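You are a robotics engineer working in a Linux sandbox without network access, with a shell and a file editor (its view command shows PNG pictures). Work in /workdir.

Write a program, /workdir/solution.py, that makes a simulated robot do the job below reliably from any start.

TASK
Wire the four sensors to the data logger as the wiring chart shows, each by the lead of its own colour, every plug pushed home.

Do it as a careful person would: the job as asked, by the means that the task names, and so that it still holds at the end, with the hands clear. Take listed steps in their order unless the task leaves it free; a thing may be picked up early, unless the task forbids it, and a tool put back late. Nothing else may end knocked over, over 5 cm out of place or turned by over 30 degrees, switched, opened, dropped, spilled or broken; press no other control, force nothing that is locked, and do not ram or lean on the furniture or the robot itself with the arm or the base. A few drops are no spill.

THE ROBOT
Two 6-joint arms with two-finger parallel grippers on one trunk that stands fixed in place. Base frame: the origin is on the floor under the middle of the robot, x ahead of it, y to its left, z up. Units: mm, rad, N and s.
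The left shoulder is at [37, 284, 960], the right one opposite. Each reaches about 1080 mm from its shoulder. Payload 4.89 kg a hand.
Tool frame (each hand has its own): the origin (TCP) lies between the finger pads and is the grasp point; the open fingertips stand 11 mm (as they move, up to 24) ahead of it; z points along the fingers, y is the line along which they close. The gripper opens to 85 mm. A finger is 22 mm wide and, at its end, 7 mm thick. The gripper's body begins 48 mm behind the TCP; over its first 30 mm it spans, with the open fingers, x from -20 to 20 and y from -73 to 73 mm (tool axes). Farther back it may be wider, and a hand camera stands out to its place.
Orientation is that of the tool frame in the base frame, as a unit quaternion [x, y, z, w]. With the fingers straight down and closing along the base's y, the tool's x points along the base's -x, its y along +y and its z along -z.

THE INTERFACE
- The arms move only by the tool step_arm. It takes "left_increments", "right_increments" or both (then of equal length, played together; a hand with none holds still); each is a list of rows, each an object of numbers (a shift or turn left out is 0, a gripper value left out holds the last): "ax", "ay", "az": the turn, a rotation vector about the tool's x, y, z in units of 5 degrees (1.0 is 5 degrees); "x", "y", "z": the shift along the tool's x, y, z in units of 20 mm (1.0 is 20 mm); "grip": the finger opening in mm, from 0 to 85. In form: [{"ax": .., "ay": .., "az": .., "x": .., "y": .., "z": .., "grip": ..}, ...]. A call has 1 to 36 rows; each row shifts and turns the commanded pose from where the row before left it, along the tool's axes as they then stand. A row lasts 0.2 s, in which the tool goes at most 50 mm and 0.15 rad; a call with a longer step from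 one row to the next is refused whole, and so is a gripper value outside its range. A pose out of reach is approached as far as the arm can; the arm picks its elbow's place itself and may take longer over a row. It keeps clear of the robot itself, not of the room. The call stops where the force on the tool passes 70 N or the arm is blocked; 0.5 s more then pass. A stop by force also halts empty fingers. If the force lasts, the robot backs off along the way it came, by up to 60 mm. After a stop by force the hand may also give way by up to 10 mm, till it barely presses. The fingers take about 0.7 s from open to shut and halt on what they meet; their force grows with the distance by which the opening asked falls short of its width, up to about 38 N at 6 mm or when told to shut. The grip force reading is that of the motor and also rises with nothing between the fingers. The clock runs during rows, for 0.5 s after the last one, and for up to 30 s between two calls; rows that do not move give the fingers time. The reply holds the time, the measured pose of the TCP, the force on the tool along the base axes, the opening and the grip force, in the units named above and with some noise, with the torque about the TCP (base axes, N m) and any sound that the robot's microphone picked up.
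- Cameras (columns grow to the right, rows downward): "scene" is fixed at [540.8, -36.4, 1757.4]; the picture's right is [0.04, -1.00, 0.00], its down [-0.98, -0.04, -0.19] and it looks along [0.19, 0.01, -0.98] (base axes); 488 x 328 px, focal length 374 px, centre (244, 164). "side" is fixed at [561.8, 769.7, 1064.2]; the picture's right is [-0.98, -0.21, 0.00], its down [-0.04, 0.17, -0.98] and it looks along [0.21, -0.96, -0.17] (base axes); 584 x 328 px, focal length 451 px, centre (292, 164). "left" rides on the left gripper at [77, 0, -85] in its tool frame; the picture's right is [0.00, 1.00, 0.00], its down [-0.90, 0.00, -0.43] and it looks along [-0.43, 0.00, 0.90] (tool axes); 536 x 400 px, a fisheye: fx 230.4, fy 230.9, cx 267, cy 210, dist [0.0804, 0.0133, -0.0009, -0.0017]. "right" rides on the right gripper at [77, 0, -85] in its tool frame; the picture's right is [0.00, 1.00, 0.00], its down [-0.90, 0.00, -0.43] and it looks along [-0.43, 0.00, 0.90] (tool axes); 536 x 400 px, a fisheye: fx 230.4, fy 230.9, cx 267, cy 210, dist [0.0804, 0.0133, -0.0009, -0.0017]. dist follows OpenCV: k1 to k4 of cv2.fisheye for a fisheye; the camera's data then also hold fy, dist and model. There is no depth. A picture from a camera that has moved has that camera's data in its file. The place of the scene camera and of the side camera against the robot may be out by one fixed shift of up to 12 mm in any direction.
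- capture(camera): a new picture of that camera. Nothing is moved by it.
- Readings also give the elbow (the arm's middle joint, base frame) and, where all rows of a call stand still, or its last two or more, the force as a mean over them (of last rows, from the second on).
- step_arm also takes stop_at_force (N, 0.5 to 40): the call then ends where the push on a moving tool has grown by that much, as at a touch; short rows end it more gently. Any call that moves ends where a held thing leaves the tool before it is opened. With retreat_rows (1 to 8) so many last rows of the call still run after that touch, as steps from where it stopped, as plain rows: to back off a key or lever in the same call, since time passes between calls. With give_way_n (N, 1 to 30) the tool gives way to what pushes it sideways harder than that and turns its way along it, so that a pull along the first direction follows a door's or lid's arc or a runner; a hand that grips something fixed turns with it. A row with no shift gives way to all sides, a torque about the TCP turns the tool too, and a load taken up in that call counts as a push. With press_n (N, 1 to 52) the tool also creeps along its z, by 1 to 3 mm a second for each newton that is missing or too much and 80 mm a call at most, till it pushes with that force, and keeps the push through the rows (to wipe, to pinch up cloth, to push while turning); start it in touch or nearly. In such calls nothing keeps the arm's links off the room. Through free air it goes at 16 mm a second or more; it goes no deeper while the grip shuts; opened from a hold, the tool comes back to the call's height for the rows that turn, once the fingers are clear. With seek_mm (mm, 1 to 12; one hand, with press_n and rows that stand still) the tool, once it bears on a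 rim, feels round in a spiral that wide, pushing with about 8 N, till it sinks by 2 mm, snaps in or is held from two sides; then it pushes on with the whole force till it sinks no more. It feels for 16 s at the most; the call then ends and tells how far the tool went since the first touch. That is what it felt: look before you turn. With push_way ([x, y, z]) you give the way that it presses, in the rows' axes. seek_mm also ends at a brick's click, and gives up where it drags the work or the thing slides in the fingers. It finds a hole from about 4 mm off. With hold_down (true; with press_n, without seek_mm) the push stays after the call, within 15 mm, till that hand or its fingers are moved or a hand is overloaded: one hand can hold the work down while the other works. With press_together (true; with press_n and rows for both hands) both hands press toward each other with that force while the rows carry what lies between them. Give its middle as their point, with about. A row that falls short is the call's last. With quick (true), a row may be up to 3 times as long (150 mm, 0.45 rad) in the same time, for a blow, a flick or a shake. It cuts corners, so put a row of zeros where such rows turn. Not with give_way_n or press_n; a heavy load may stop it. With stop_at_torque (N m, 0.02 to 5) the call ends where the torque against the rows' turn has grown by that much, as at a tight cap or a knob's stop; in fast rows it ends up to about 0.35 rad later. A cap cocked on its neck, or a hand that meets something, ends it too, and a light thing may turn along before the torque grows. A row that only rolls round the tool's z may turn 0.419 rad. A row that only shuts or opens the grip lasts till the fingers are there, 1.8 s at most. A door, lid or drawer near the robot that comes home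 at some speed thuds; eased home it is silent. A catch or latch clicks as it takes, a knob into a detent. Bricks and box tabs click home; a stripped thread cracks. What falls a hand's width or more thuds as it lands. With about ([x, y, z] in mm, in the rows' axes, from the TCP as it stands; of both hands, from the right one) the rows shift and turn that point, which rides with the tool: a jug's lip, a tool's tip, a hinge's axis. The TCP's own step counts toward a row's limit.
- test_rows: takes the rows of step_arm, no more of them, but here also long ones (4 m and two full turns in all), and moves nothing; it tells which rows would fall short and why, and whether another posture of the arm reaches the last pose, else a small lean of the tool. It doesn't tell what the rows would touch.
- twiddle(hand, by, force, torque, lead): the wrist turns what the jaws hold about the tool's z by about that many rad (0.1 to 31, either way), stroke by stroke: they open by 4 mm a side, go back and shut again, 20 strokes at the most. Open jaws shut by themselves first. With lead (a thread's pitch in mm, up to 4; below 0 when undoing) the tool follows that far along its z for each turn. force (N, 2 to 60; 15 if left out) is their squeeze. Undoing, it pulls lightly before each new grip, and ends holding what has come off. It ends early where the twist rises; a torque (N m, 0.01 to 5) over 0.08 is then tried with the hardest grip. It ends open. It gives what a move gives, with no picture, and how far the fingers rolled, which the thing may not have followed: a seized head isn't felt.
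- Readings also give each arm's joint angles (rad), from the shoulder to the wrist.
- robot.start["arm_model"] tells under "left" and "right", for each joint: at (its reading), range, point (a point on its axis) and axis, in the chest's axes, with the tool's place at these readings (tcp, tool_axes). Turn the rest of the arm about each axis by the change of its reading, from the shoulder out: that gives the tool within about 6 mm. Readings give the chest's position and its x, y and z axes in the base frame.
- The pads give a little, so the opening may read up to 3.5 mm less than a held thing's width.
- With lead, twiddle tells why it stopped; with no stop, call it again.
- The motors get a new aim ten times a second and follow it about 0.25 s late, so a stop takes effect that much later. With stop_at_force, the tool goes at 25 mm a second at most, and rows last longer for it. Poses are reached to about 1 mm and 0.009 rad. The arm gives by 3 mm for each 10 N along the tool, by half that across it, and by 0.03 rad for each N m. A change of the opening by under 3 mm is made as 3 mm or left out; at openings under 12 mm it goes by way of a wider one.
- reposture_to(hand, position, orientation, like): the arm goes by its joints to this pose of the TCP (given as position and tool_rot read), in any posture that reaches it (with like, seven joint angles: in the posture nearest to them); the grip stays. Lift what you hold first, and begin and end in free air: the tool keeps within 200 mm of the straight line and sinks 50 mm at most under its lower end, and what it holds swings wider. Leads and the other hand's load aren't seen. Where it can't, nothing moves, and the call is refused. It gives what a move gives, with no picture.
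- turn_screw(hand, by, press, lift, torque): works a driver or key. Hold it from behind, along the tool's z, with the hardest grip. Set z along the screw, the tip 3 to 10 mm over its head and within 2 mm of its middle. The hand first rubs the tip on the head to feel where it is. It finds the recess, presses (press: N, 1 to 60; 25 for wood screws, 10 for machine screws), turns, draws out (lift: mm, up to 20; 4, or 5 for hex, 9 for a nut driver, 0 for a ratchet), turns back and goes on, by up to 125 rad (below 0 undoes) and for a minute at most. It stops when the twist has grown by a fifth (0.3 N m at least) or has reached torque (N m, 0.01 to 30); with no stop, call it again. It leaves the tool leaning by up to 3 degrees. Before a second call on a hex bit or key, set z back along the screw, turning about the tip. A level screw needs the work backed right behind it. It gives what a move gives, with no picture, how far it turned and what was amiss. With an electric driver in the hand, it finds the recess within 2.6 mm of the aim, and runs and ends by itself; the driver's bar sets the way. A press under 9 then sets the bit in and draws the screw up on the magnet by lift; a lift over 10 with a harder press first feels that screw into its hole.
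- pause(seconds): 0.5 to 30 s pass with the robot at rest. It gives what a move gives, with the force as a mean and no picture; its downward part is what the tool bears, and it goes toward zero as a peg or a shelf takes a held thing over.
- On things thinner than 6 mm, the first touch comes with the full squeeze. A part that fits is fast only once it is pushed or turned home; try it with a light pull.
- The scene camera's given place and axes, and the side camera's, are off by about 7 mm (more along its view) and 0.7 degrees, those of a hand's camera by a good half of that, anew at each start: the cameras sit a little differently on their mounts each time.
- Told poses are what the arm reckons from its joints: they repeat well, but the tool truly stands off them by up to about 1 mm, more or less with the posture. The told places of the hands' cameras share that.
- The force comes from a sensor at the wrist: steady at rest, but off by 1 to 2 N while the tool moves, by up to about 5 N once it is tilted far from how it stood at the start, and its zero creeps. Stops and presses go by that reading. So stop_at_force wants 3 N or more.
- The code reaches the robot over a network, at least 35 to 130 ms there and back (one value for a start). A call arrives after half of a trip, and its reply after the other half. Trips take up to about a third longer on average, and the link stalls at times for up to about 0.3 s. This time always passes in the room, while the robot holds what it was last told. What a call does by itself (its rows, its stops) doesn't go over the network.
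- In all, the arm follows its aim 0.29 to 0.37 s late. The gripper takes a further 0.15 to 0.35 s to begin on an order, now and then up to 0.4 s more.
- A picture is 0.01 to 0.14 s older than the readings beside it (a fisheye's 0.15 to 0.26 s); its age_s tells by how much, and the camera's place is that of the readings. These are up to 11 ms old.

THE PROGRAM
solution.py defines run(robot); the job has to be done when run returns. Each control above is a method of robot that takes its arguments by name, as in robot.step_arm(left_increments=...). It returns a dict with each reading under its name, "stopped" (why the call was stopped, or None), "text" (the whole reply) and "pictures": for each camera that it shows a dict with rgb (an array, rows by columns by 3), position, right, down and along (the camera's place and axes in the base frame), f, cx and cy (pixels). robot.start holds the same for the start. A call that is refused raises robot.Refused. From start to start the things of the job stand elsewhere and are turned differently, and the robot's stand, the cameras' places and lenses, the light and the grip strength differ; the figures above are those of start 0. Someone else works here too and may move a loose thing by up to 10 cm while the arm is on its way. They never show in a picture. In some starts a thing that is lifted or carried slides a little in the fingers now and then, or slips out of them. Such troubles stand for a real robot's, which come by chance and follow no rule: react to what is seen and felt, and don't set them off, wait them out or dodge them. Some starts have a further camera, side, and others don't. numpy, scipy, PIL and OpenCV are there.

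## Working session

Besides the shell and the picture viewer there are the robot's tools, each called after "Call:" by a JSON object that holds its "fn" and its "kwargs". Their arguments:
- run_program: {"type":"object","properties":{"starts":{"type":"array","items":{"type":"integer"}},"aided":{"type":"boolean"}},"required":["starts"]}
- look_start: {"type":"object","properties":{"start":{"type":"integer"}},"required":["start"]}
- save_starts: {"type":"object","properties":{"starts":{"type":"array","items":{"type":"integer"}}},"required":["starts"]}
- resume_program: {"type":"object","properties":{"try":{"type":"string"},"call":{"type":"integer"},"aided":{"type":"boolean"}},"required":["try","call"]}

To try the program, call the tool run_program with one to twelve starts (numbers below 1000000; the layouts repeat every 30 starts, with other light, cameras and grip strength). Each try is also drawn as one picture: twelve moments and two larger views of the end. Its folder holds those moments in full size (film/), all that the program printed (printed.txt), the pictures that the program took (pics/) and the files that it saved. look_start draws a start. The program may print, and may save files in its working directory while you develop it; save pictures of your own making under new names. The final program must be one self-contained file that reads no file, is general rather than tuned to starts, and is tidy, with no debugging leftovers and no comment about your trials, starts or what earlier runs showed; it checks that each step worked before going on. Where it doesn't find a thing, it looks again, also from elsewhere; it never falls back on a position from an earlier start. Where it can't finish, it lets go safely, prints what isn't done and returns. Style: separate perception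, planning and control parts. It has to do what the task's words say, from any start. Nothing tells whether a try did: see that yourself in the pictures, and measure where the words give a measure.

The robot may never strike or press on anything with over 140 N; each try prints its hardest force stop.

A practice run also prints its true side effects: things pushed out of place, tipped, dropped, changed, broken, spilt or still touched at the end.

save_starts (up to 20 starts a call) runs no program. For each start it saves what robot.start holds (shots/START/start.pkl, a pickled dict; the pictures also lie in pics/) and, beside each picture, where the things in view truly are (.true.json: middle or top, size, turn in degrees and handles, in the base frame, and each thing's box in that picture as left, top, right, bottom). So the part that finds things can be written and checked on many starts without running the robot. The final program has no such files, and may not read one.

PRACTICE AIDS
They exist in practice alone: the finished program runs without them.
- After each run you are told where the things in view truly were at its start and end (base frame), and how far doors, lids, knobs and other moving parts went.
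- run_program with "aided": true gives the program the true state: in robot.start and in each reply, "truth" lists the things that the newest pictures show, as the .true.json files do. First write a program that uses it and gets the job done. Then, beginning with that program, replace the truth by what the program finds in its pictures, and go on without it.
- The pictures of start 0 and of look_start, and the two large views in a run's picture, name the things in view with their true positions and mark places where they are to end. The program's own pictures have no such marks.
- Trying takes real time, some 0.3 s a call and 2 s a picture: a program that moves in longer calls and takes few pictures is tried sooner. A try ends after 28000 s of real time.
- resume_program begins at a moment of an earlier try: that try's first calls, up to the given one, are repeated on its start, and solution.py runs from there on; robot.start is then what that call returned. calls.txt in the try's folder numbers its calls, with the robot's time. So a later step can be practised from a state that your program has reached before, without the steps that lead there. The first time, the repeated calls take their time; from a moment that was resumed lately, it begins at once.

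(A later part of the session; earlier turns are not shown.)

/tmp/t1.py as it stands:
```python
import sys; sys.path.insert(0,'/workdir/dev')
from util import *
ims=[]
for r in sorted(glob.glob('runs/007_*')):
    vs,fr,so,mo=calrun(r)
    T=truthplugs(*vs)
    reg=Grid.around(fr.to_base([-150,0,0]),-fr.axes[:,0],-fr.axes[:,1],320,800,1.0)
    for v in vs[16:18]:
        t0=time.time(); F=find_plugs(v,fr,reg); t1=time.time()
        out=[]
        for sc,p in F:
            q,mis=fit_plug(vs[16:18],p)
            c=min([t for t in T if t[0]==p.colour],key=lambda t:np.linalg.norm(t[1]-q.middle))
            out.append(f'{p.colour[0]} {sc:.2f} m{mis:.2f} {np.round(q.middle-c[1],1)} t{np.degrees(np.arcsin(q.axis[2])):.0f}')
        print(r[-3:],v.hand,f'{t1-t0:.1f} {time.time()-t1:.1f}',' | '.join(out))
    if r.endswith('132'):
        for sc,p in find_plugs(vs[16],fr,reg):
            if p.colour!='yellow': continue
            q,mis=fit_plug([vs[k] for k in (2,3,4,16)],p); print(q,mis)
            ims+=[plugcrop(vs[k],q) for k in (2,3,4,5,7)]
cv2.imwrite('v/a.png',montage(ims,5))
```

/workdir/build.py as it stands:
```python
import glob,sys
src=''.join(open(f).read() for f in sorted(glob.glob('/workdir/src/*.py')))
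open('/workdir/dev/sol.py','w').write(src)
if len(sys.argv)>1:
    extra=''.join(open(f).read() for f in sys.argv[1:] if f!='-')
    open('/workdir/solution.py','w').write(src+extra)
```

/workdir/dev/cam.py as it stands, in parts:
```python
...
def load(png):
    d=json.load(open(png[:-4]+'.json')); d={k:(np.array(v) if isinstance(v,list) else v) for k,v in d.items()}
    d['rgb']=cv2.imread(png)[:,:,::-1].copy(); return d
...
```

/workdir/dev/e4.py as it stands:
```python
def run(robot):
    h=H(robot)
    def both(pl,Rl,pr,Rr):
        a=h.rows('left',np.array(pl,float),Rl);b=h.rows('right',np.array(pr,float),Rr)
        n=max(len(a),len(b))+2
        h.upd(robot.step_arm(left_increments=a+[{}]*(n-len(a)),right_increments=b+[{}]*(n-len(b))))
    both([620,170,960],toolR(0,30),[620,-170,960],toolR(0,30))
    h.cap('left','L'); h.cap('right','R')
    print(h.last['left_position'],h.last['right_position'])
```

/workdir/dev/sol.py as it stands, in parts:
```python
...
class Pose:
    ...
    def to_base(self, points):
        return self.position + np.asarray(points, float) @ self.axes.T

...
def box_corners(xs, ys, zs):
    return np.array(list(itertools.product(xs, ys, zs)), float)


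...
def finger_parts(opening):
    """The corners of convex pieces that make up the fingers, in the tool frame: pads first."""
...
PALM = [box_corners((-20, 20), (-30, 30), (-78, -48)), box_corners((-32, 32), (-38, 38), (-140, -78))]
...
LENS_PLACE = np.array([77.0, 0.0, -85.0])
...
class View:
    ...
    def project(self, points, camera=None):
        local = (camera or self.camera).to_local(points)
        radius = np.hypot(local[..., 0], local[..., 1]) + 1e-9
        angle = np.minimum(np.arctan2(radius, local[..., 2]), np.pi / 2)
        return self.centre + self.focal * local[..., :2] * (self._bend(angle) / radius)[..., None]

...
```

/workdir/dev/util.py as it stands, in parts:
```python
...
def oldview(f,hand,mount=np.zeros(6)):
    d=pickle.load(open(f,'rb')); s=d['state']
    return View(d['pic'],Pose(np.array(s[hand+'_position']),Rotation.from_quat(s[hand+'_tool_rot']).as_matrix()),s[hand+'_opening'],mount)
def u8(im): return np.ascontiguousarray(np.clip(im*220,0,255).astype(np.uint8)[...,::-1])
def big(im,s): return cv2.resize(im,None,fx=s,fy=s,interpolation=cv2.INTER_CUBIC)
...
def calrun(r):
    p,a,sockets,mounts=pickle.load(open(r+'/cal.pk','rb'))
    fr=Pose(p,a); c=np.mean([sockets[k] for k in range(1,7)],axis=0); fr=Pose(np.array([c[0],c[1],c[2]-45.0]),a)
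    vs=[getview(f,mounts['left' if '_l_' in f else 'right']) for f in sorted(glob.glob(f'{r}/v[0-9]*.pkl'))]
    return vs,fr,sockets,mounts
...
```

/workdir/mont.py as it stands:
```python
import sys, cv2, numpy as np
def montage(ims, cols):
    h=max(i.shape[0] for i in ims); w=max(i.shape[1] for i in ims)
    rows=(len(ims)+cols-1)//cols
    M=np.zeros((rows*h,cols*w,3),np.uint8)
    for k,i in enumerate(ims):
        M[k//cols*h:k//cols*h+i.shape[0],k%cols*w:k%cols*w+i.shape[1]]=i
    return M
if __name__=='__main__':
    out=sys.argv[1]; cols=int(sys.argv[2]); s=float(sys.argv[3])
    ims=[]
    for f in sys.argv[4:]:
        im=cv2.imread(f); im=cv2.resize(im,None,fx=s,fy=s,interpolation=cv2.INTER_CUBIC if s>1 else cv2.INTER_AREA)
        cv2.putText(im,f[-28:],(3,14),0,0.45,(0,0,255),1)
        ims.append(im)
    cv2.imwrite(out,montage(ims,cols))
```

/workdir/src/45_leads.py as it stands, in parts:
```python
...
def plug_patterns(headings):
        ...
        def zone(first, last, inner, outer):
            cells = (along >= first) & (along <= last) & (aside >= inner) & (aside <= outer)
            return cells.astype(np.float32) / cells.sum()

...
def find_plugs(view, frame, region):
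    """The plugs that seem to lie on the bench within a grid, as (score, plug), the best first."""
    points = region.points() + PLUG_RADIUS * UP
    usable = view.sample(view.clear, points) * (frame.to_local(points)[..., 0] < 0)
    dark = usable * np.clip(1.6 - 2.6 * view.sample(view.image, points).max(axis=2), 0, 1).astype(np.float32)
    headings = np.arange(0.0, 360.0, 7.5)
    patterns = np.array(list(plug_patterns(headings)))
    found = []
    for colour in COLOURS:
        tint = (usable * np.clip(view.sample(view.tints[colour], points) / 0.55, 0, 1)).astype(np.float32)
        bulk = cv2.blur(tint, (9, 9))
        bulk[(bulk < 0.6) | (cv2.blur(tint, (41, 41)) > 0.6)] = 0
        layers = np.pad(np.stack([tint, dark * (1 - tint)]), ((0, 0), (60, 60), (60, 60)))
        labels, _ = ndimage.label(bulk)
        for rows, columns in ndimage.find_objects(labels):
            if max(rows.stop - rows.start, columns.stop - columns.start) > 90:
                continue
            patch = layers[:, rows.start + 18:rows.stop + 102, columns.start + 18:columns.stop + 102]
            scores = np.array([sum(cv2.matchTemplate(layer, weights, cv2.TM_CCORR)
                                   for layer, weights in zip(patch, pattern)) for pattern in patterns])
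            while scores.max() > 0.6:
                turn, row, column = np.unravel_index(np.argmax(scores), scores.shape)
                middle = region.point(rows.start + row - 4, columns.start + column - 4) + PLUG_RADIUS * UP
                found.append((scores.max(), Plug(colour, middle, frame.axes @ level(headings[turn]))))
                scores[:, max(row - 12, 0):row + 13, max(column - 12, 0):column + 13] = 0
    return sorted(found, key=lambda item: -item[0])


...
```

View /workdir/v/a.png

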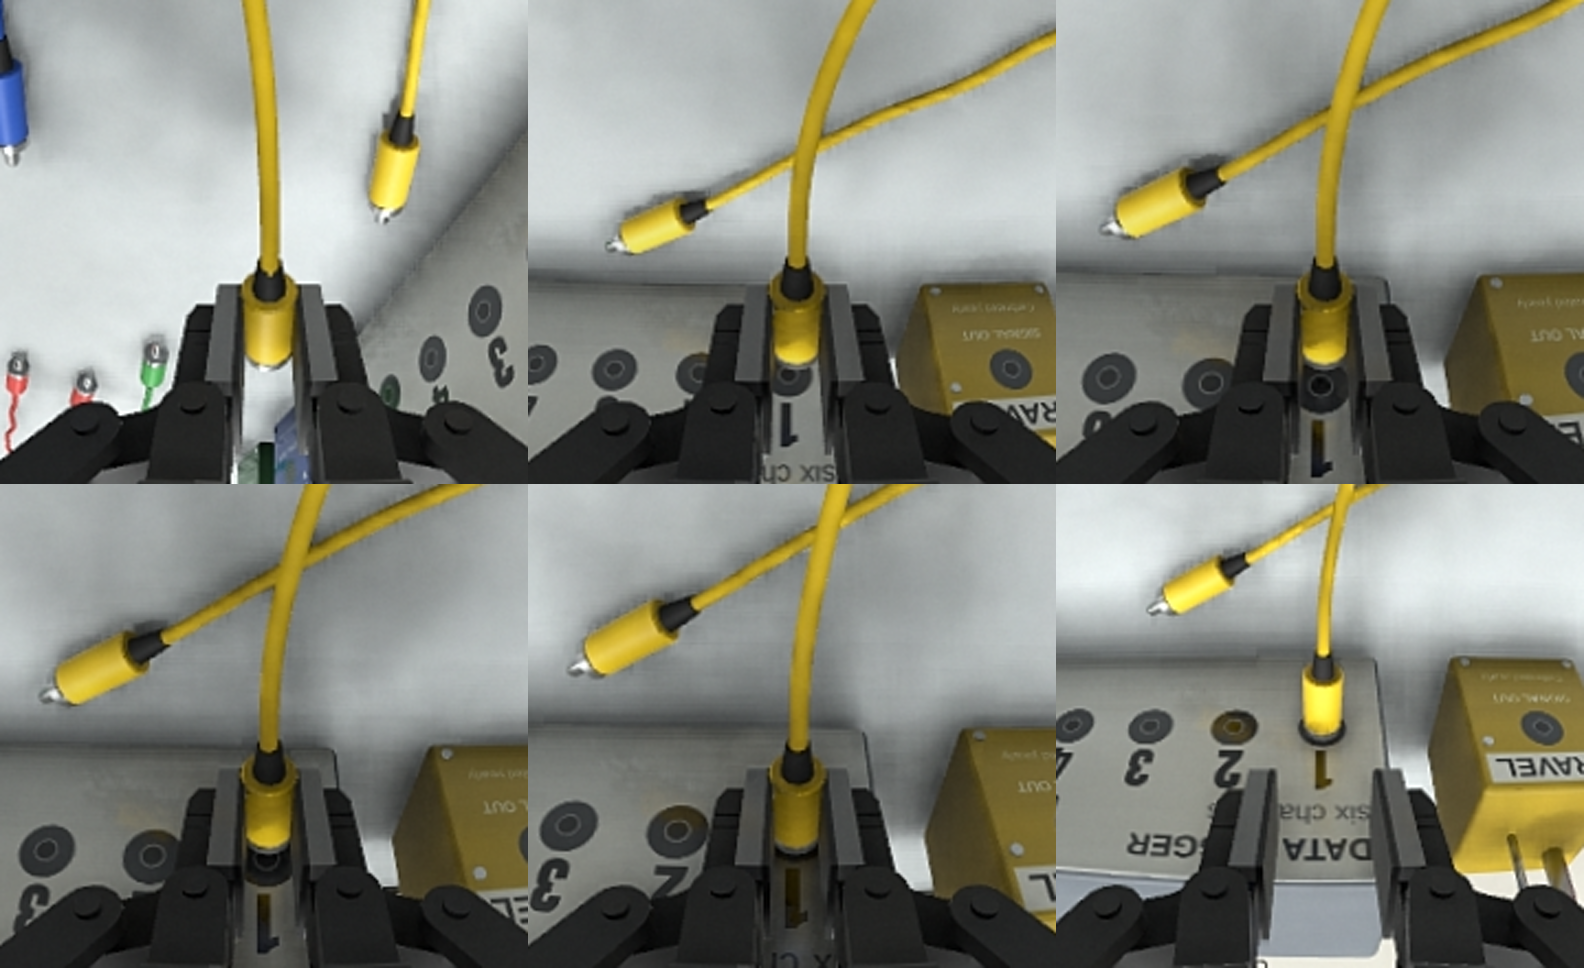

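```bash
cd /workdir && sed -i 's/patterns = np.array(list(plug_patterns(headings)))/patterns = np.array(list(plug_patterns(headings)), np.float32)/; s/return cells.astype(np.float32) \/ cells.sum()/return cells \/ cells.sum()/' src/45_leads.py && python3 build.py && python3 /tmp/t1.py
```

```text
130 left 1.2 0.9 b 1.77 m0.13 [-0.1 -0.5 -1.6] t1 | b 1.76 m0.14 [-0.2 -0.1 -1.8] t1 | y 1.67 m0.14 [-0.6  0.3 -1.5] t-1 | y 1.51 m0.16 [ 0.2 -0.1 -1. ] t-2 | r 1.46 m0.11 [-0.3 -0.3 -1.8] t2 | r 1.43 m0.14 [-0.7 -0.3 -1.8] t1 | b 1.17 m0.81 [-2.3 40.  -6.2] t-9 | b 1.17 m0.99 [-1.1 40.9 -7.3] t-3 | g 1.14 m0.25 [ 2.3 -4.1 -0.7] t-3 | g 1.13 m0.22 [-0.1 -0.2 -1.5] t1 | y 0.88 m0.18 [ 0.2  4.2 -0.3] t1 | g 0.82 m0.57 [  58.8 -144.5    1.1] t11 | g 0.73 m0.57 [  60.4 -151.4   -0.7] t11 | g 0.68 m0.64 [  58.1 -135.     1.5] t9 | g 0.68 m0.66 [ 21.5 -57.8  -3.3] t-10 | y 0.66 m0.13 [ 0.1 -0.5 -1.1] t1 | b 0.64 m0.73 [-17.2 182.1  -2.3] t-17 | b 0.63 m0.74 [-12.1 171.4  -2.4] t-19
130 right 1.0 1.5 r 1.80 m0.11 [-0.3 -0.3 -1.8] t2 | r 1.77 m0.14 [-0.8 -0.2 -1.8] t2 | g 1.66 m0.17 [ 0.  -0.5 -1.1] t1 | g 1.63 m0.22 [-0.1 -0.2 -1.4] t1 | b 1.22 m0.13 [-0.1 -0.5 -1.6] t1 | b 1.20 m0.15 [-0.2 -0.1 -1.8] t1 | r 1.18 m0.75 [ 17.7 -38.2  -2.6] t8 | g 0.90 m0.60 [  60.2 -151.     0.2] t11 | g 0.74 m0.55 [  58.2 -142.7    1.1] t10 | g 0.69 m0.55 [  61.3 -155.7   -1.8] t10 | r 0.68 m0.61 [  60.5 -140.9   -3.8] t2 | g 0.67 m0.66 [ 21.6 -58.4  -3.3] t-10 | b 0.67 m0.13 [-0.2 -0.  -1.8] t1 | b 0.65 m0.74 [-3.1 44.2 -6.7] t-8 | b 0.65 m0.13 [-0.1 -0.4 -1.8] t1 | b 0.64 m0.72 [-2.5 43.8 -6.6] t-8 | g 0.64 m0.72 [  73.  -168.8   -1.9] t1 | r 0.63 m0.90 [ 43.8 -93.8  -6.9] t11 | b 0.63 m0.76 [ -6.4 153.2  -5.1] t-15 | b 0.62 m0.71 [ -6.2 104.   -4.3] t-13 | g 0.60 m0.79 [ 23.5 -48.1  -4.3] t10 | r 0.60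 m0.27 [ 0.5 -0.6 -3. ] t-1
132 left 1.1 1.5 b 1.81 m0.11 [ 0.9  1.4 -0.9] t1 | b 1.78 m0.11 [ 0.6  0.8 -1. ] t1 | y 1.72 m0.12 [ 1.5  0.6 -1.1] t1 | y 1.66 m0.15 [ 1.   1.2 -0.7] t2 | g 1.37 m0.17 [ 0.8  1.4 -0.6] t2 | g 1.31 m0.16 [ 0.6  0.5 -0.5] t3 | r 1.24 m0.13 [ 0.6  1.  -0.6] t1 | r 1.24 m0.08 [ 0.6  0.7 -0.6] t1 | b 1.18 m0.87 [10.  40.4 -4.8] t-11 | g 0.89 m0.70 [-10.7 -42.   -3.1] t-9 | g 0.88 m0.70 [ -9.9 -39.7  -4. ] t-12 | r 0.78 m0.83 [ -9.8 -45.   -6.3] t3 | b 0.76 m0.71 [ 42.1 172.2  -2.1] t-19 | b 0.71 m0.72 [15.3 71.7 -3.1] t10 | r 0.70 m0.72 [ -9.1 -41.3  -6.1] t-12 | b 0.67 m0.68 [ 27.1 112.3  -2.7] t-13 | g 0.65 m0.20 [-0.3 -2.7 -0.4] t-4 | r 0.64 m0.74 [-19.4 -79.8  -5.3] t-15 | b 0.64 m1.08 [ 38.5 127.2  -5.9] t18 | r 0.64 m0.13 [ 0.6  1.  -0.7] t1 | r 0.63 m0.09 [ 0.6  0.6 -0.6] t1 | g 0.61 m0.22 [-0.4 -3.4 -0.4] t-4 | y 0.61 m0.12 [ 0.6  5.2 -1.1] t-3
132 right 1.3 1.8 r 1.81 m0.08 [ 0.6  0.7 -0.6] t1 | r 1.80 m0.13 [ 0.6  1.1 -0.6] t1 | g 1.79 m0.17 [ 0.8  1.4 -0.6] t2 | g 1.74 m0.16 [ 0.6  0.6 -0.5] t3 | y 1.43 m0.13 [ 1.5  0.7 -1.1] t1 | b 1.42 m0.11 [ 0.9  1.5 -0.9] t1 | b 1.40 m0.11 [ 0.6  0.9 -1. ] t1 | y 1.26 m0.15 [ 0.9  1.2 -0.7] t1 | g 1.22 m0.72 [ -8.6 -38.3  -5.1] t-6 | r 1.17 m0.72 [ -8.8 -39.7  -5.5] t-10 | r 1.15 m0.90 [ -9.6 -39.4  -6.2] t-13 | b 0.81 m0.71 [13.8 44.7 -3.6] t-16 | b 0.79 m0.71 [10.9 44.2 -2.9] t-15 | b 0.77 m0.67 [ 41.9 171.2  -1.6] t-19 | b 0.73 m0.80 [15.3 71.3 -3. ] t9 | b 0.71 m0.66 [ 26.7 111.1  -2.6] t-14 | b 0.66 m0.72 [ 43.4 181.4  -2.5] t11 | b 0.64 m0.81 [ 30.5 109.6  -6.1] t-16 | b 0.64 m0.80 [22.8 96.8 -2.2] t15 | b 0.64 m0.95 [ 38.7 127.9  -5.9] t18 | y 0.64 m0.12 [ 0.7  5.1 -1.1] t-3 | y 0.61 m0.16 [ 0.1  5.6 -0.6] t-3 | b 0.61 m0.15 [ 2.   5.6 -0.6] t-4 | b 0.61 m0.12 [ 0.6  0.9 -1. ] t1
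Plug(colour='yellow', middle=array([747.72,  -7.39, 746.31]), axis=array([ 0.16, -0.99,  0.02])) 0.11278195488721804
Plug(colour='yellow', middle=array([789.04,  24.16, 746.68]), axis=array([ 0.16, -0.99, -0.  ])) 0.0942622950819672
Plug(colour='yellow', middle=array([747.12,  -3.35, 746.1 ]), axis=array([-0.14,  0.99, -0.06])) 0.12062256809338522
136 left 1.2 2.2 y 1.76 m0.11 [2.2 0.8 0.6] t2 | b 1.75 m0.11 [ 1.7  1.3 -0. ] t2 | b 1.71 m0.10 [ 1.6  0.7 -0.1] t1 | y 1.67 m0.22 [ 3.  -0.9 -0.1] t4 | r 1.39 m0.71 [-40.3  -1.4   1.6] t18 | r 1.35 m0.12 [1.8 1.2 0.5] t2 | r 1.28 m0.13 [2.  1.8 0.8] t2 | g 1.27 m0.14 [ 1.2  1.1 -0. ] t3 | b 1.24 m0.83 [11.5 39.3 -4.7] t-10 | g 1.21 m0.14 [ 1.   0.8 -0. ] t2 | y 1.20 m0.67 [-14.3  37.1  -3.8] t-1 | y 1.17 m0.70 [-19.9  36.9  -0.1] t12 | r 0.98 m0.12 [1.8 1.2 0.5] t2 | b 0.94 m0.70 [ 46.8 132.    2.4] t-12 | b 0.85 m0.88 [ 45.  101.8   0.5] t2 | b 0.77 m0.71 [38.1 92.4  0.1] t2 | r 0.75 m0.71 [-18.2 -40.   -2.7] t-11 | g 0.74 m0.72 [ -5.2 -43.   -5.3] t-10 | g 0.72 m0.74 [ -7.  -44.1  -1.2] t2 | r 0.69 m0.13 [2.  1.8 0.8] t2 | b 0.69 m0.68 [ 22.2 160.2  -2.6] t-5 | y 0.68 m0.90 [-32.5  67.1  -4.8] t11 | g 0.67 m0.45 [-2.6 -4.7  1.1] t-30 | y 0.67 m0.72 [-22.7  49.1  -2.2] t10 | b 0.67 m0.78 [ 9.4 45.2 -1.5] t13 | b 0.66 m0.81 [ 51.8 161.4  -1.9] t-12 | r 0.66 m0.70 [-23.8 -54.2  -0.9] t-14 | b 0.65 m0.71 [ 26.8 186.6  -0.6] t-6 | b 0.65 m1.00 [ 21.4 109.6   0.4] t0 | b 0.64 m0.72 [ 55.6 149.4  -1.9] t4 | g 0.64 m0.16 [ 1.2  1.  -0.1] t2 | b 0.63 m0.75 [ 46.4 126.2  -0.4] t-9 | b 0.62 m1.00 [ 17.4 122.6   0.4] t0 | b 0.62 m0.70 [ 44.5 175.3   0.5] t-1
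136 right 1.3 2.1 r 1.79 m0.13 [2.  1.8 0.8] t2 | g 1.76 m0.15 [1.2 1.1 0. ] t3 | r 1.73 m0.12 [1.8 1.2 0.5] t2 | g 1.70 m0.15 [ 1.   0.8 -0. ] t2 | b 1.38 m0.11 [ 1.7  1.4 -0.1] t2 | y 1.37 m0.22 [ 3.  -0.9 -0.1] t4 | b 1.29 m0.10 [ 1.6  0.8 -0.1] t1 | y 1.23 m0.11 [2.2 0.8 0.6] t2 | y 1.17 m0.74 [-18.1  37.8  -1.2] t6 | g 1.15 m0.72 [ -4.9 -39.3  -3.9] t-7 | g 1.15 m0.71 [ -4.7 -39.5  -4.9] t-10 | y 1.01 m0.70 [-16.7  39.5  -3.1] t-7 | b 0.81 m0.73 [ 47.4 133.3   2. ] t-13 | b 0.79 m0.74 [12.7 41.7 -4.4] t-11 | b 0.78 m0.72 [ 25.1 187.1  -0.8] t-5 | y 0.76 m0.69 [-50.5 108.4  -3.5] t-12 | b 0.75 m0.76 [ 28.5 172.5  -1.3] t8 | b 0.75 m0.87 [ 45.1 102.    0.5] t1 | y 0.75 m0.65 [-44.5  84.1  -0.6] t7 | b 0.72 m0.62 [34.8 88.7  0.3] t1 | y 0.71 m0.92 [-31.9  66.2  -4.8] t9 | g 0.69 m0.51 [-1.8 -4.9  0.8] t-30 | y 0.69 m0.79 [-60.2 121.   -5. ] t-12 | g 0.67 m0.44 [-5.5 -2.8  3.3] t32 | b 0.67 m0.70 [  7.5 190.3  -1.1] t9 | b 0.66 m0.79 [ 51.5 162.7  -1.9] t-12 | b 0.63 m0.11 [ 1.7  1.4 -0.1] t2 | b 0.63 m0.73 [ 40.8 180.    0.8] t6 | b 0.62 m0.80 [ 52.6 148.2  -2.1] t-11 | b 0.62 m0.67 [ 21.2 158.8  -3.4] t-4 | y 0.62 m0.72 [-67.7 143.6  -2.7] t-18
138 left 1.4 1.5 b 1.80 m0.09 [ 0.7  0.3 -0.8] t1 | b 1.77 m0.10 [ 0.6  0.7 -0.7] t0 | y 1.66 m0.11 [ 1.   0.2 -0.6] t1 | g 1.58 m0.15 [ 0.5  0.5 -0.8] t2 | y 1.56 m0.14 [ 0.6  0.2 -0.3] t0 | g 1.55 m0.14 [ 0.7  1.  -0.8] t3 | b 1.16 m0.74 [21.6 36.9 -2.3] t-11 | b 1.11 m0.93 [21.6 37.5 -4.2] t3 | r 1.02 m0.17 [0.5 1.1 0.3] t-0 | g 0.93 m0.81 [ 14.5 -42.8  -0.9] t24 | g 0.89 m0.78 [ 11.7 -43.6  -4.7] t11 | y 0.76 m0.72 [-37.3 166.7  -2.4] t-7 | g 0.70 m0.76 [  48.1 -177.7   -4. ] t10 | b 0.68 m0.16 [ 2.5  4.2 -0.4] t-2 | y 0.68 m0.71 [-51.1 188.8  -5. ] t7 | b 0.66 m0.74 [128.7 121.5  -2.9] t-11 | b 0.66 m0.75 [118.1 101.6  -2.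 ] t-12 | r 0.65 m0.15 [0.6 1.1 0.2] t-1 | b 0.64 m0.81 [ 97.4 142.    1.2] t-22 | b 0.62 m0.71 [ 86.8 138.1  -3.3] t-7 | r 0.61 m0.75 [  0.7 -42.4  -4.6] t-8 | b 0.61 m0.76 [83.4 69.7 -1.4] t14 | b 0.61 m0.73 [128.5 142.8  -2.3] t13
138 right 1.0 0.7 g 1.80 m0.14 [ 0.5  0.6 -0.8] t2 | g 1.75 m0.13 [ 0.7  1.  -0.8] t3 | r 1.74 m0.15 [1.2 0.5 0.3] t-0 | r 1.66 m0.16 [0.5 1.2 0.3] t-0 | y 1.36 m0.11 [ 1.   0.2 -0.6] t1 | g 1.15 m0.79 [ 13.8 -40.7  -0.6] t24 | g 1.12 m0.77 [ 13.3 -40.   -0.7] t18 | g 1.01 m0.74 [  54.3 -182.3   -2.2] t12 | y 0.85 m0.72 [-35.  163.3  -2.7] t3 | y 0.84 m0.74 [-54.8 185.2  -0.2] t-19 | y 0.80 m0.65 [-33.6 194.2  -5.8] t2 | r 0.65 m0.23 [ 1.  -3.5  1.1] t-2
146 left 1.2 1.3 b 1.80 m0.14 [ 1.2 -0.3 -1. ] t2 | b 1.76 m0.12 [ 1.  -0.2 -0.9] t2 | y 1.69 m0.12 [ 0.8 -0.4 -0.9] t1 | y 1.61 m0.11 [ 0.6 -0.2 -0.9] t2 | r 1.28 m0.12 [ 0.6  0.5 -0.3] t2 | r 1.26 m0.15 [ 0.9  0.4 -0.3] t2 | b 1.15 m0.73 [ 1.3 41.2 -3.3] t9 | g 1.13 m0.19 [-0.   0.1 -0.1] t1 | g 1.09 m0.19 [0.2 0.3 0.1] t1 | g 0.77 m0.55 [  74.3 -156.1    0.1] t12 | g 0.73 m0.61 [  70.6 -139.1    2.6] t9 | g 0.70 m0.89 [ 11.6 -46.3  -2. ] t11 | g 0.67 m0.74 [ 14.3 -59.3  -1.8] t13 | g 0.67 m0.72 [ 14.2 -59.9  -1.7] t14 | r 0.66 m0.71 [  7.1 -45.   -4.8] t-10 | r 0.66 m0.15 [ 0.9  0.3 -0.3] t2 | r 0.65 m0.81 [  15.9 -179.2   -4.9] t-15 | g 0.64 m0.71 [ 19.4 -79.6  -2.1] t-5 | g 0.64 m0.74 [ 18.8 -76.4  -2. ] t-3 | r 0.63 m0.12 [ 0.6  0.4 -0.3] t2 | y 0.63 m0.12 [ 0.5 -0.3 -0.9] t2 | g 0.62 m0.75 [ 13.1 -44.9  -3.1] t-11
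146 right 1.1 1.5 r 1.77 m0.15 [ 0.9  0.4 -0.2] t3 | r 1.72 m0.12 [ 0.6  0.5 -0.3] t2 | g 1.71 m0.19 [0.2 0.3 0.2] t1 | g 1.64 m0.19 [-0.   0.1 -0.1] t1 | b 1.37 m0.14 [ 1.2 -0.3 -1. ] t2 | b 1.35 m0.12 [ 1.  -0.1 -0.9] t2 | y 1.31 m0.13 [ 0.8 -0.4 -0.9] t1 | y 1.26 m0.12 [ 0.5 -0.2 -0.9] t1 | g 1.20 m0.80 [ 15.2 -39.4  -4.2] t-10 | r 1.17 m0.77 [  5.6 -40.9  -4.7] t-9 | g 0.94 m0.61 [  70.7 -140.     2.6] t10 | g 0.77 m0.65 [  75.  -158.2   -0.6] t12 | g 0.75 m0.74 [  34.6 -162.5    0.3] t-14 | g 0.67 m0.72 [  31.  -146.1    1.3] t-11 | r 0.65 m0.81 [  17.1 -175.7   -5. ] t-13 | y 0.64 m0.13 [ 0.8 -0.3 -0.9] t1 | r 0.64 m0.74 [  22.5 -180.4   -2. ] t-18 | b 0.63 m0.12 [ 1.  -0.1 -0.9] t2 | b 0.62 m0.14 [ 1.2 -0.2 -1. ] t2 | y 0.61 m0.11 [ 0.5 -0.2 -0.9] t1 | g 0.61 m0.38 [ 3.  -1.4 -1.4] t-2 | g 0.60 m0.73 [  22.7 -158.    -2.4] t-12
147 left 0.8 1.4 y 1.79 m0.19 [ 1.   1.5 -1.2] t0 | b 1.74 m0.13 [ 1.   0.9 -1.6] t3 | b 1.70 m0.11 [ 1.3  0.5 -1.6] t2 | g 1.46 m0.18 [ 0.5  1.  -0.9] t2 | y 1.45 m0.25 [1.1 0.9 0.1] t0 | r 1.41 m0.09 [ 0.7  0.9 -1.1] t1 | r 1.38 m0.15 [ 0.9  0.8 -1. ] t1 | g 1.32 m0.22 [ 0.8  1.1 -0.9] t1 | r 0.95 m0.73 [-12.7 -41.2  -7.3] t-13 | g 0.93 m0.82 [-12.1 -40.5  -4.5] t-16 | r 0.79 m0.80 [ -9.5 -41.1  -4.1] t-14 | y 0.71 m0.83 [11.4  2.3  2.8] t11 | g 0.69 m0.23 [-0.5 -2.8 -0.4] t-4 | g 0.68 m0.77 [ -34.9 -109.1   -5. ] t-16 | r 0.66 m0.73 [-19.7 -75.4  -4.5] t-18 | r 0.66 m0.15 [-0.3 -3.3 -0.6] t-4 | r 0.65 m0.09 [ 0.6  0.8 -1.1] t1 | y 0.64 m0.48 [-6.6  6.5  0.8] t27 | y 0.64 m0.27 [0.9 0.8 0.1] t0
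147 right 1.1 0.8 g 1.77 m0.18 [ 0.5  1.  -0.9] t2 | r 1.74 m0.09 [ 0.7  0.9 -1.1] t1 | r 1.72 m0.15 [ 0.9  0.8 -1. ] t1 | g 1.71 m0.23 [ 0.8  1.1 -0.9] t1 | b 1.43 m0.13 [ 1.   0.9 -1.6] t3 | b 1.28 m0.11 [ 1.3  0.5 -1.6] t2 | g 1.22 m0.70 [-10.5 -38.3  -5.3] t-10 | g 1.17 m0.72 [-10.8 -38.1  -3.7] t-13 | g 0.62 m0.71 [ -52.4 -168.7   -2.1] t-14 | b 0.62 m0.45 [  89.2 -201.1    1.5] t7 | y 0.62 m0.79 [-31.5 121.8  -4.4] t-12 | b 0.61 m0.40 [-5.4  5.7  0.3] t18
```

View /workdir/v/a.png

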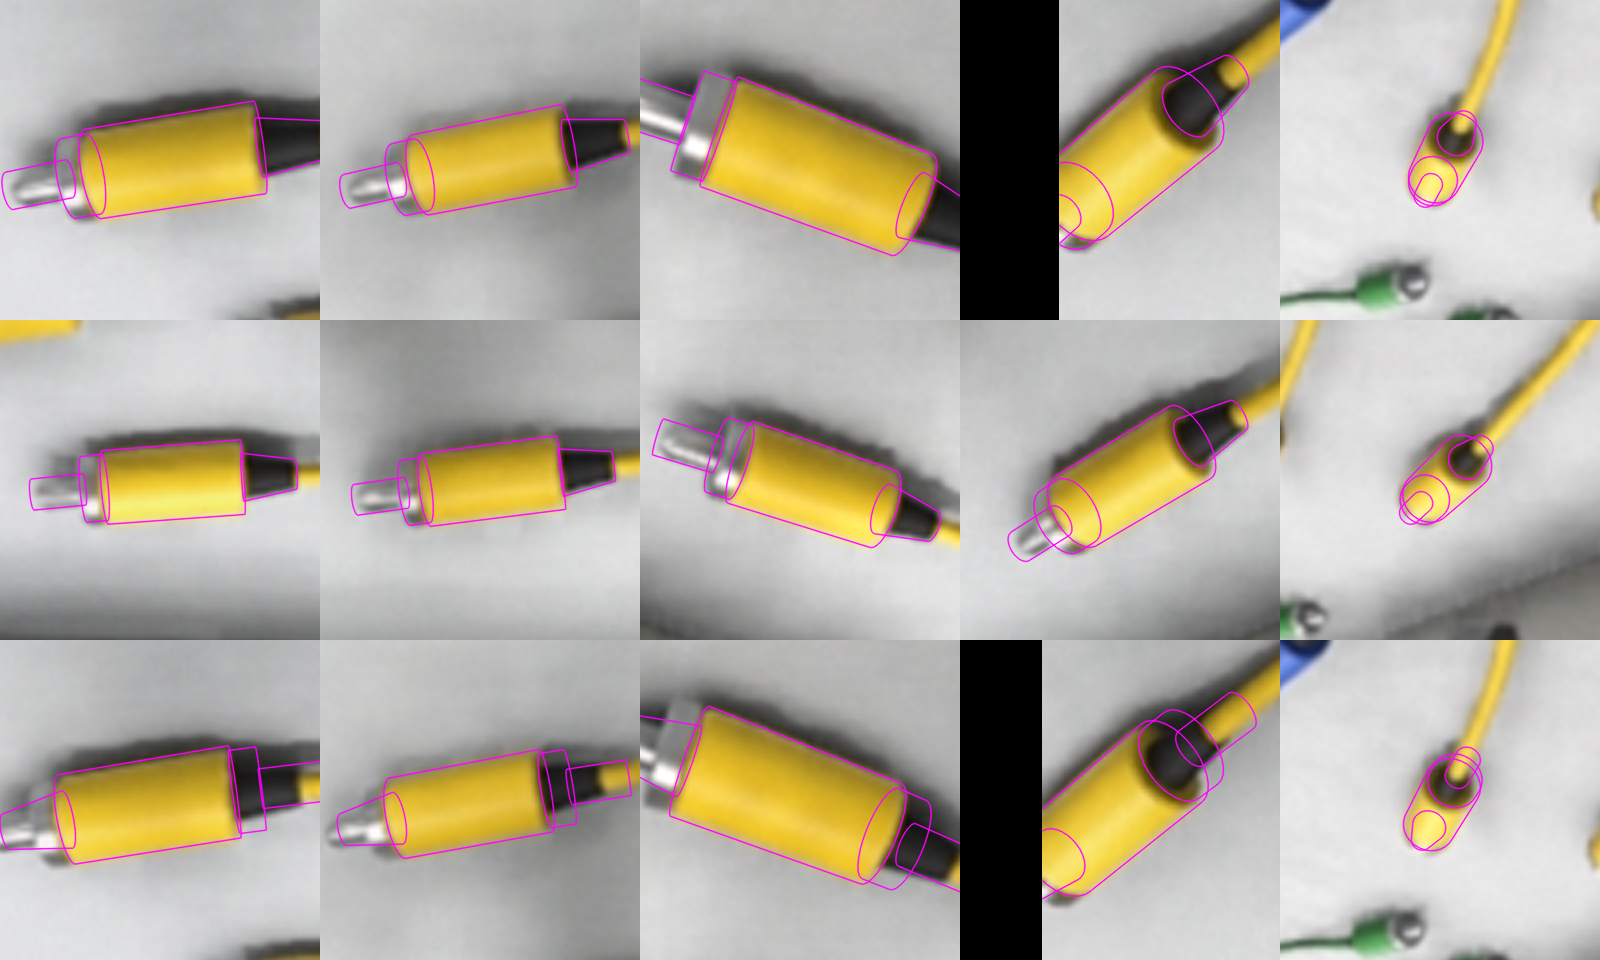

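```bash
cd /workdir && python3 - <<'E'
import pickle,numpy as np
for k in (0,27):
    s=pickle.load(open(f'shots/{k}/start.pkl','rb'))
    print(s['chest position'],s['chest axes'])
s=pickle.load(open(f'shots/0/start.pkl','rb'))
for h in ('left','right'):
    m=s['arm_model'][h]
    for k,v in m.items():
        if isinstance(v,list) and isinstance(v[0],dict):
            for j in v: print(j)
        else: print(k,v)
E
ls runs/004_start0/film; cat > /tmp/t1.py <<'E'
import sys; sys.path.insert(0,'/workdir/dev')
from util import *
ims=[]
for f in sorted(glob.glob('runs/004_start0/pics/*right*.png'))[1:4:2]:
    im=cv2.imread(f); ims.append(big(im[::-1,::-1],1.5))
cv2.imwrite('v/a.png',montage(ims,2))
E
python3 /tmp/t1.py
```

```text
[-0.1, -0.1, 960.1] [[1.0, -0.0004, 0.0], [0.0004, 1.0, 0.0], [0.0, 0.0, 1.0]]
[-0.0, -0.0, 959.9] [[1.0, -0.0004, 0.0], [0.0004, 1.0, 0.0], [0.0, 0.0, 1.0]]
at [0.17174, 0.1885, 0.0, 1.44217, 1.62926, 1.57219, 0.17069]
range [[-2.96706, 2.96706], [-1.65806, 1.95477], [0.0, 0.0], [0.03491, 2.86234], [-1.15192, 4.76475], [-2.96706, 2.96706], [-3.05433, 3.05433]]
point [[60.0, 420.0, 0.0], [36.4, 284.0, 0.0], [36.4, 284.0, 0.0], [137.3, 399.5, 417.5], [522.8, 332.6, 394.0], [501.1, 207.5, 394.0], [599.5, 190.5, 293.9]]
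axis [[0.0, 0.0, -1.0], [0.1709, 0.9853, 0.0], [0.0, 0.0, 0.0], [0.1709, 0.9853, 0.0], [-0.1709, -0.9853, 0.0], [0.9853, -0.1709, -0.0014], [0.0012, -0.0016, 1.0]]
slides [False, False, False, False, False, False, False]
tcp [599.3, 190.8, 151.8]
tool_axes [[-1.0, 0.0011, 0.0012], [0.0011, 1.0, 0.0016], [-0.0012, 0.0016, -1.0]]
at [0.08517, -0.08622, 0.0, 1.71374, 1.62769, 1.56957, 0.0843]
range [[-2.96706, 2.96706], [-1.65806, 1.95477], [0.0, 0.0], [0.03491, 2.86234], [-1.15192, 4.76475], [-2.96706, 2.96706], [-3.05433, 3.05433]]
point [[60.0, -420.0, 0.0], [48.3, -282.5, 0.0], [48.3, -282.5, 0.0], [22.9, -416.1, 423.4], [412.9, -382.9, 401.2], [402.1, -256.3, 401.2], [501.7, -247.7, 301.3]]
axis [[0.0, 0.0, 1.0], [-0.085, 0.9964, 0.0], [0.0, 0.0, 0.0], [-0.085, 0.9964, 0.0], [0.085, -0.9964, 0.0], [-0.9964, -0.085, -0.0003], [0.0002, 0.0013, -1.0]]
slides [False, False, False, False, False, False, False]
tcp [501.8, -247.5, 159.2]
tool_axes [[-1.0, -0.0007, -0.0002], [-0.0007, 1.0, 0.0013], [0.0002, 0.0013, -1.0]]
00_0s.png
01_6s.png
02_13s.png
03_16s.png
04_19s.png
05_21s.png
06_29s.png
07_29s.png
08_34s.png
09_35s.png
10_38s.png
11_38s.png
```

View /workdir/v/a.png

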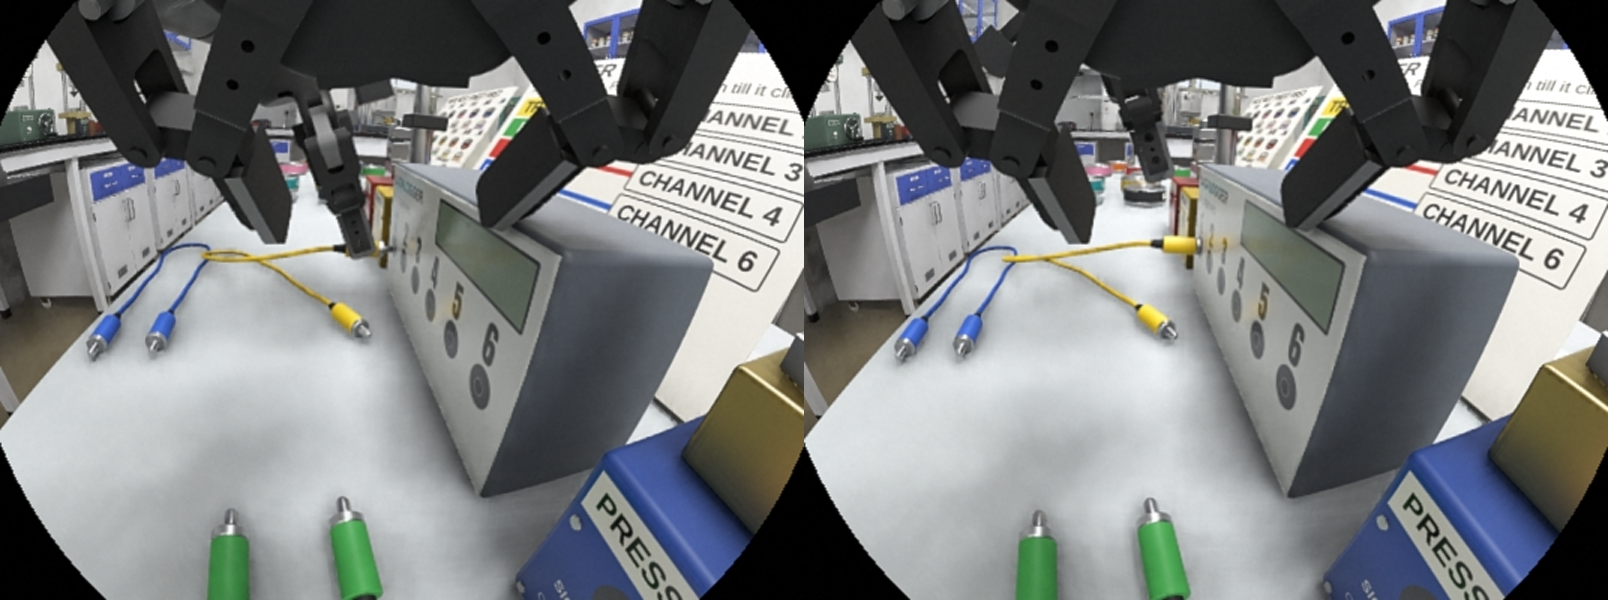

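```bash
cd /workdir && cat > /tmp/t1.py <<'E'
import sys; sys.path.insert(0,'/workdir/dev')
from util import *
ims=[]
s=pickle.load(open('shots/0/start.pkl','rb'))
p=s['pictures']['side']; im=np.ascontiguousarray(p['rgb'][...,::-1])
S=3; im=big(im,S)
def proj(P):
    d=P-np.array(p['position']); z=d@np.array(p['along']); return (np.stack([d@np.array(p['right'])/z*p['f']+p['cx'],d@np.array(p['down'])/z*p['f']+p['cy']],-1)+0.5)*S-0.5
T=Pose(np.array(s['left_position']),Rotation.from_quat(s['left_tool_rot']).as_matrix())
for part in PALM+finger_parts(85)[:2]+[box_corners((20,100),(-25,25),(-125,-70))]:
    cv2.polylines(im,[cv2.convexHull(np.int32(proj(T.to_base(part))))],True,(255,0,255),1)
cv2.circle(im,tuple(np.int32(proj(T.to_base(LENS_PLACE)))),4,(0,0,255),-1)
ims.append(im[:500,300:1000])
# the sensors in a face view
vs,fr,so,mo=calrun('runs/007_start132')
v=vs[0]
ims.append(big(u8(vs[8].image)[::-1,::-1],1.3))
cv2.imwrite('v/a.png',montage(ims,2))
E
python3 /tmp/t1.py
```

```text
(no output)
```

View /workdir/v/a.png

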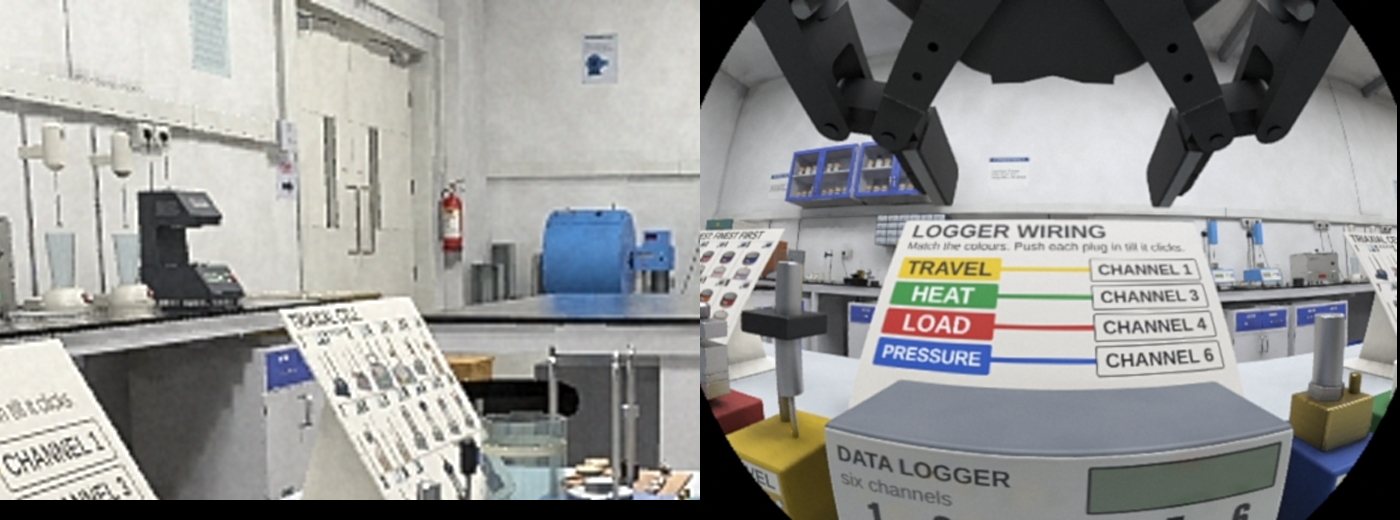

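```bash
cd /workdir && cat > /tmp/t1.py <<'E'
import sys; sys.path.insert(0,'/workdir/dev')
from util import *
ims=[]
s=pickle.load(open('shots/0/start.pkl','rb'))
p=s['pictures']['side']; im=np.ascontiguousarray(p['rgb'][...,::-1])
S=3; im=big(im,S)
def proj(P):
    d=P-np.array(p['position']); z=d@np.array(p['along']); return (np.stack([d@np.array(p['right'])/z*p['f']+p['cx'],d@np.array(p['down'])/z*p['f']+p['cy']],-1)+0.5)*S-0.5
T=Pose(np.array(s['right_position']),Rotation.from_quat(s['right_tool_rot']).as_matrix())
for part in PALM+finger_parts(85)[:2]+[box_corners((20,100),(-25,25),(-125,-70))]:
    cv2.polylines(im,[cv2.convexHull(np.int32(proj(T.to_base(part))))],True,(255,0,255),1)
cv2.circle(im,tuple(np.int32(proj(T.to_base(LENS_PLACE)))),4,(0,0,255),-1)
c=np.int32(proj(T.position)); print(c)
ims.append(big(im[:330,c[0]-220:c[0]+250],1.6))
vs,fr,so,mo=calrun('runs/007_start132')
def edges(v,im,box,S):
    for a,b in itertools.combinations(box,2):
        if (a!=b).sum()==1:
            q=(v.project(fr.to_base(np.linspace(a,b,20)))+0.5)*S-0.5
            cv2.polylines(im,[np.int32(q)],False,(255,0,255),1)
for k in (0,1,8):
    v=vs[k]; S=2.0; im=big(u8(v.image),S)
    edges(v,im,box_corners((0,130),(-107,107),(0,109)),S)
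    for y in (174,268,-174,-268):
        edges(v,im,box_corners((0,70),(y-31,y+31),(0,75)),S); edges(v,im,box_corners((15,70),(y-25,y+25),(75,205)),S)
    ims.append(np.ascontiguousarray(im[::-1,::-1][150:700,130:930] if k<8 else im[::-1,::-1][250:800,:800]))
cv2.imwrite('v/a.png',montage(ims,2))
E
python3 /tmp/t1.py
```

```text
[1263  174]
```

View /workdir/v/a.png

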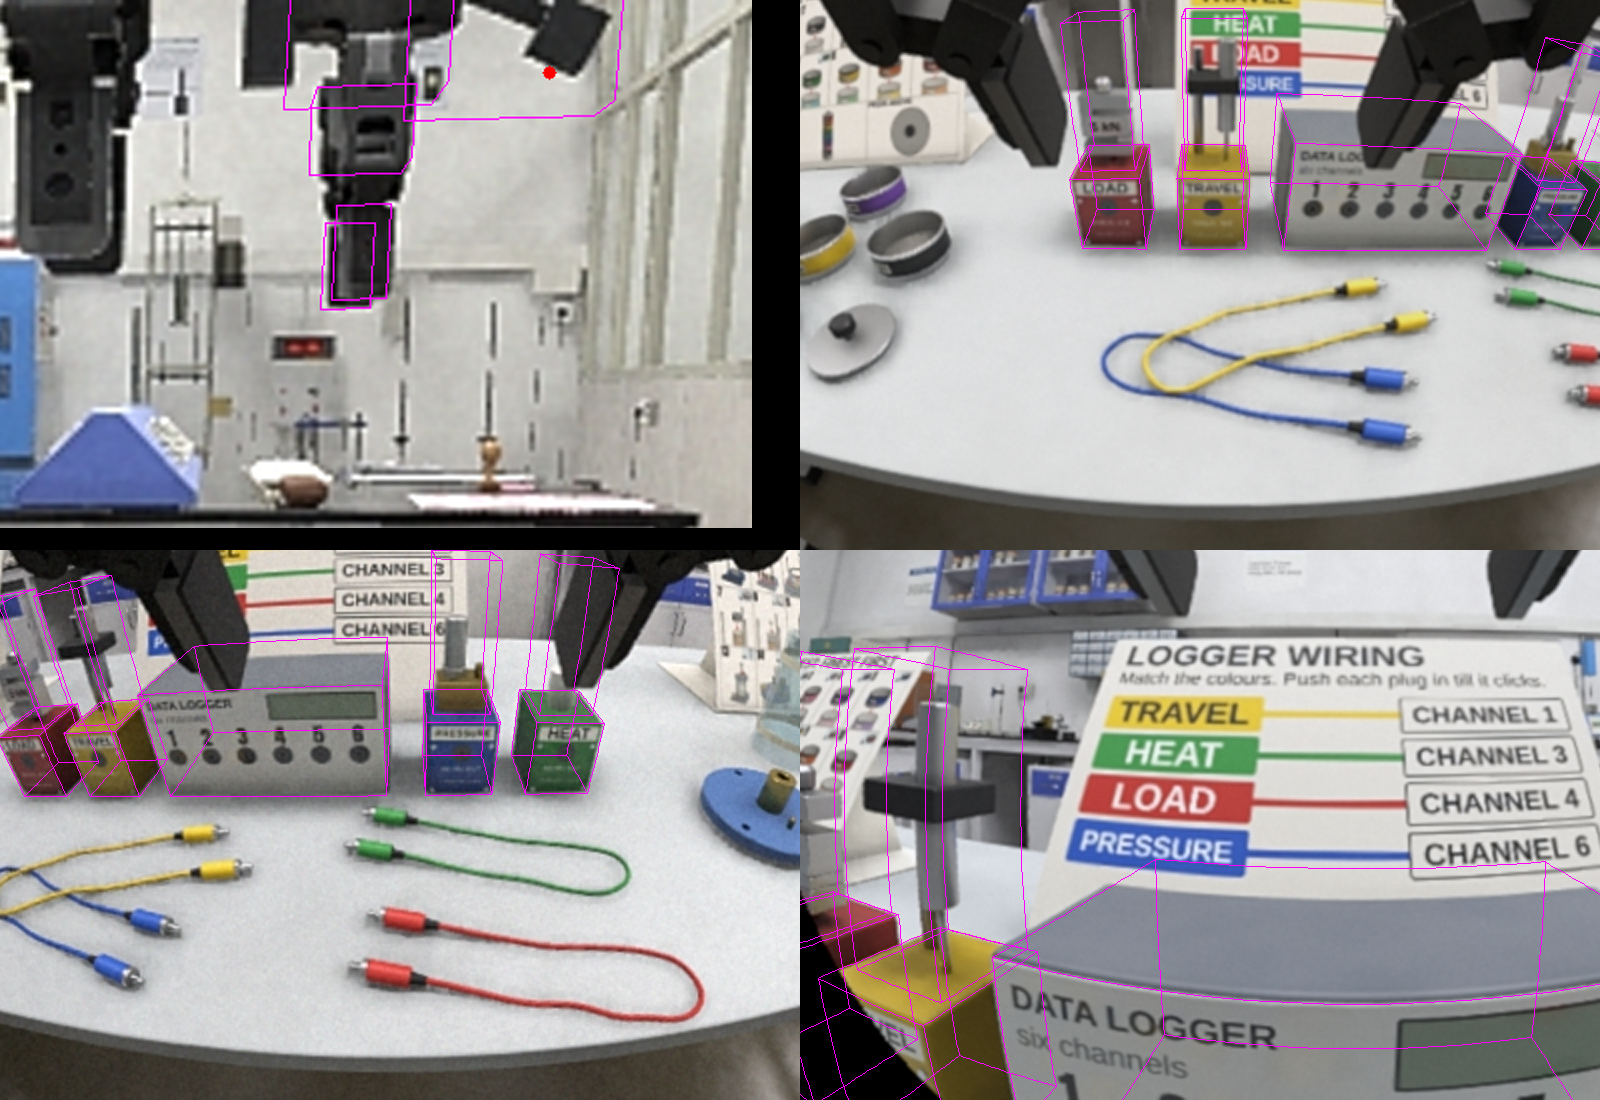

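```bash
cd /workdir && cat > /tmp/t1.py <<'E'
import sys; sys.path.insert(0,'/workdir/dev')
from util import *
ims=[]
f=cv2.imread('runs/004_start0/film/08_34s.png'); print(f.shape); ims.append(cv2.resize(f,None,fx=760/f.shape[1],fy=760/f.shape[1]))
d=pickle.load(open('runs/004_start0/b2.pkl','rb')); s=d['state']
v=oldview('runs/004_start0/b2.pkl','right'); T=Pose(np.array(s['left_position']),Rotation.from_quat(s['left_tool_rot']).as_matrix())
S=5; im=big(u8(v.image**0.6),S)
for part in PALM+[box_corners((-54,-32),(-15,15),(-130,-80))]:
    cv2.polylines(im,[cv2.convexHull(np.int32((v.project(T.to_base(part))+.5)*S))],True,(255,0,255),1)
ims.append(np.ascontiguousarray(im[::-1,::-1][100:700,750:1510]))
cv2.imwrite('v/a.png',montage(ims,2))
E
python3 /tmp/t1.py
```

```text
(400, 640, 3)
```

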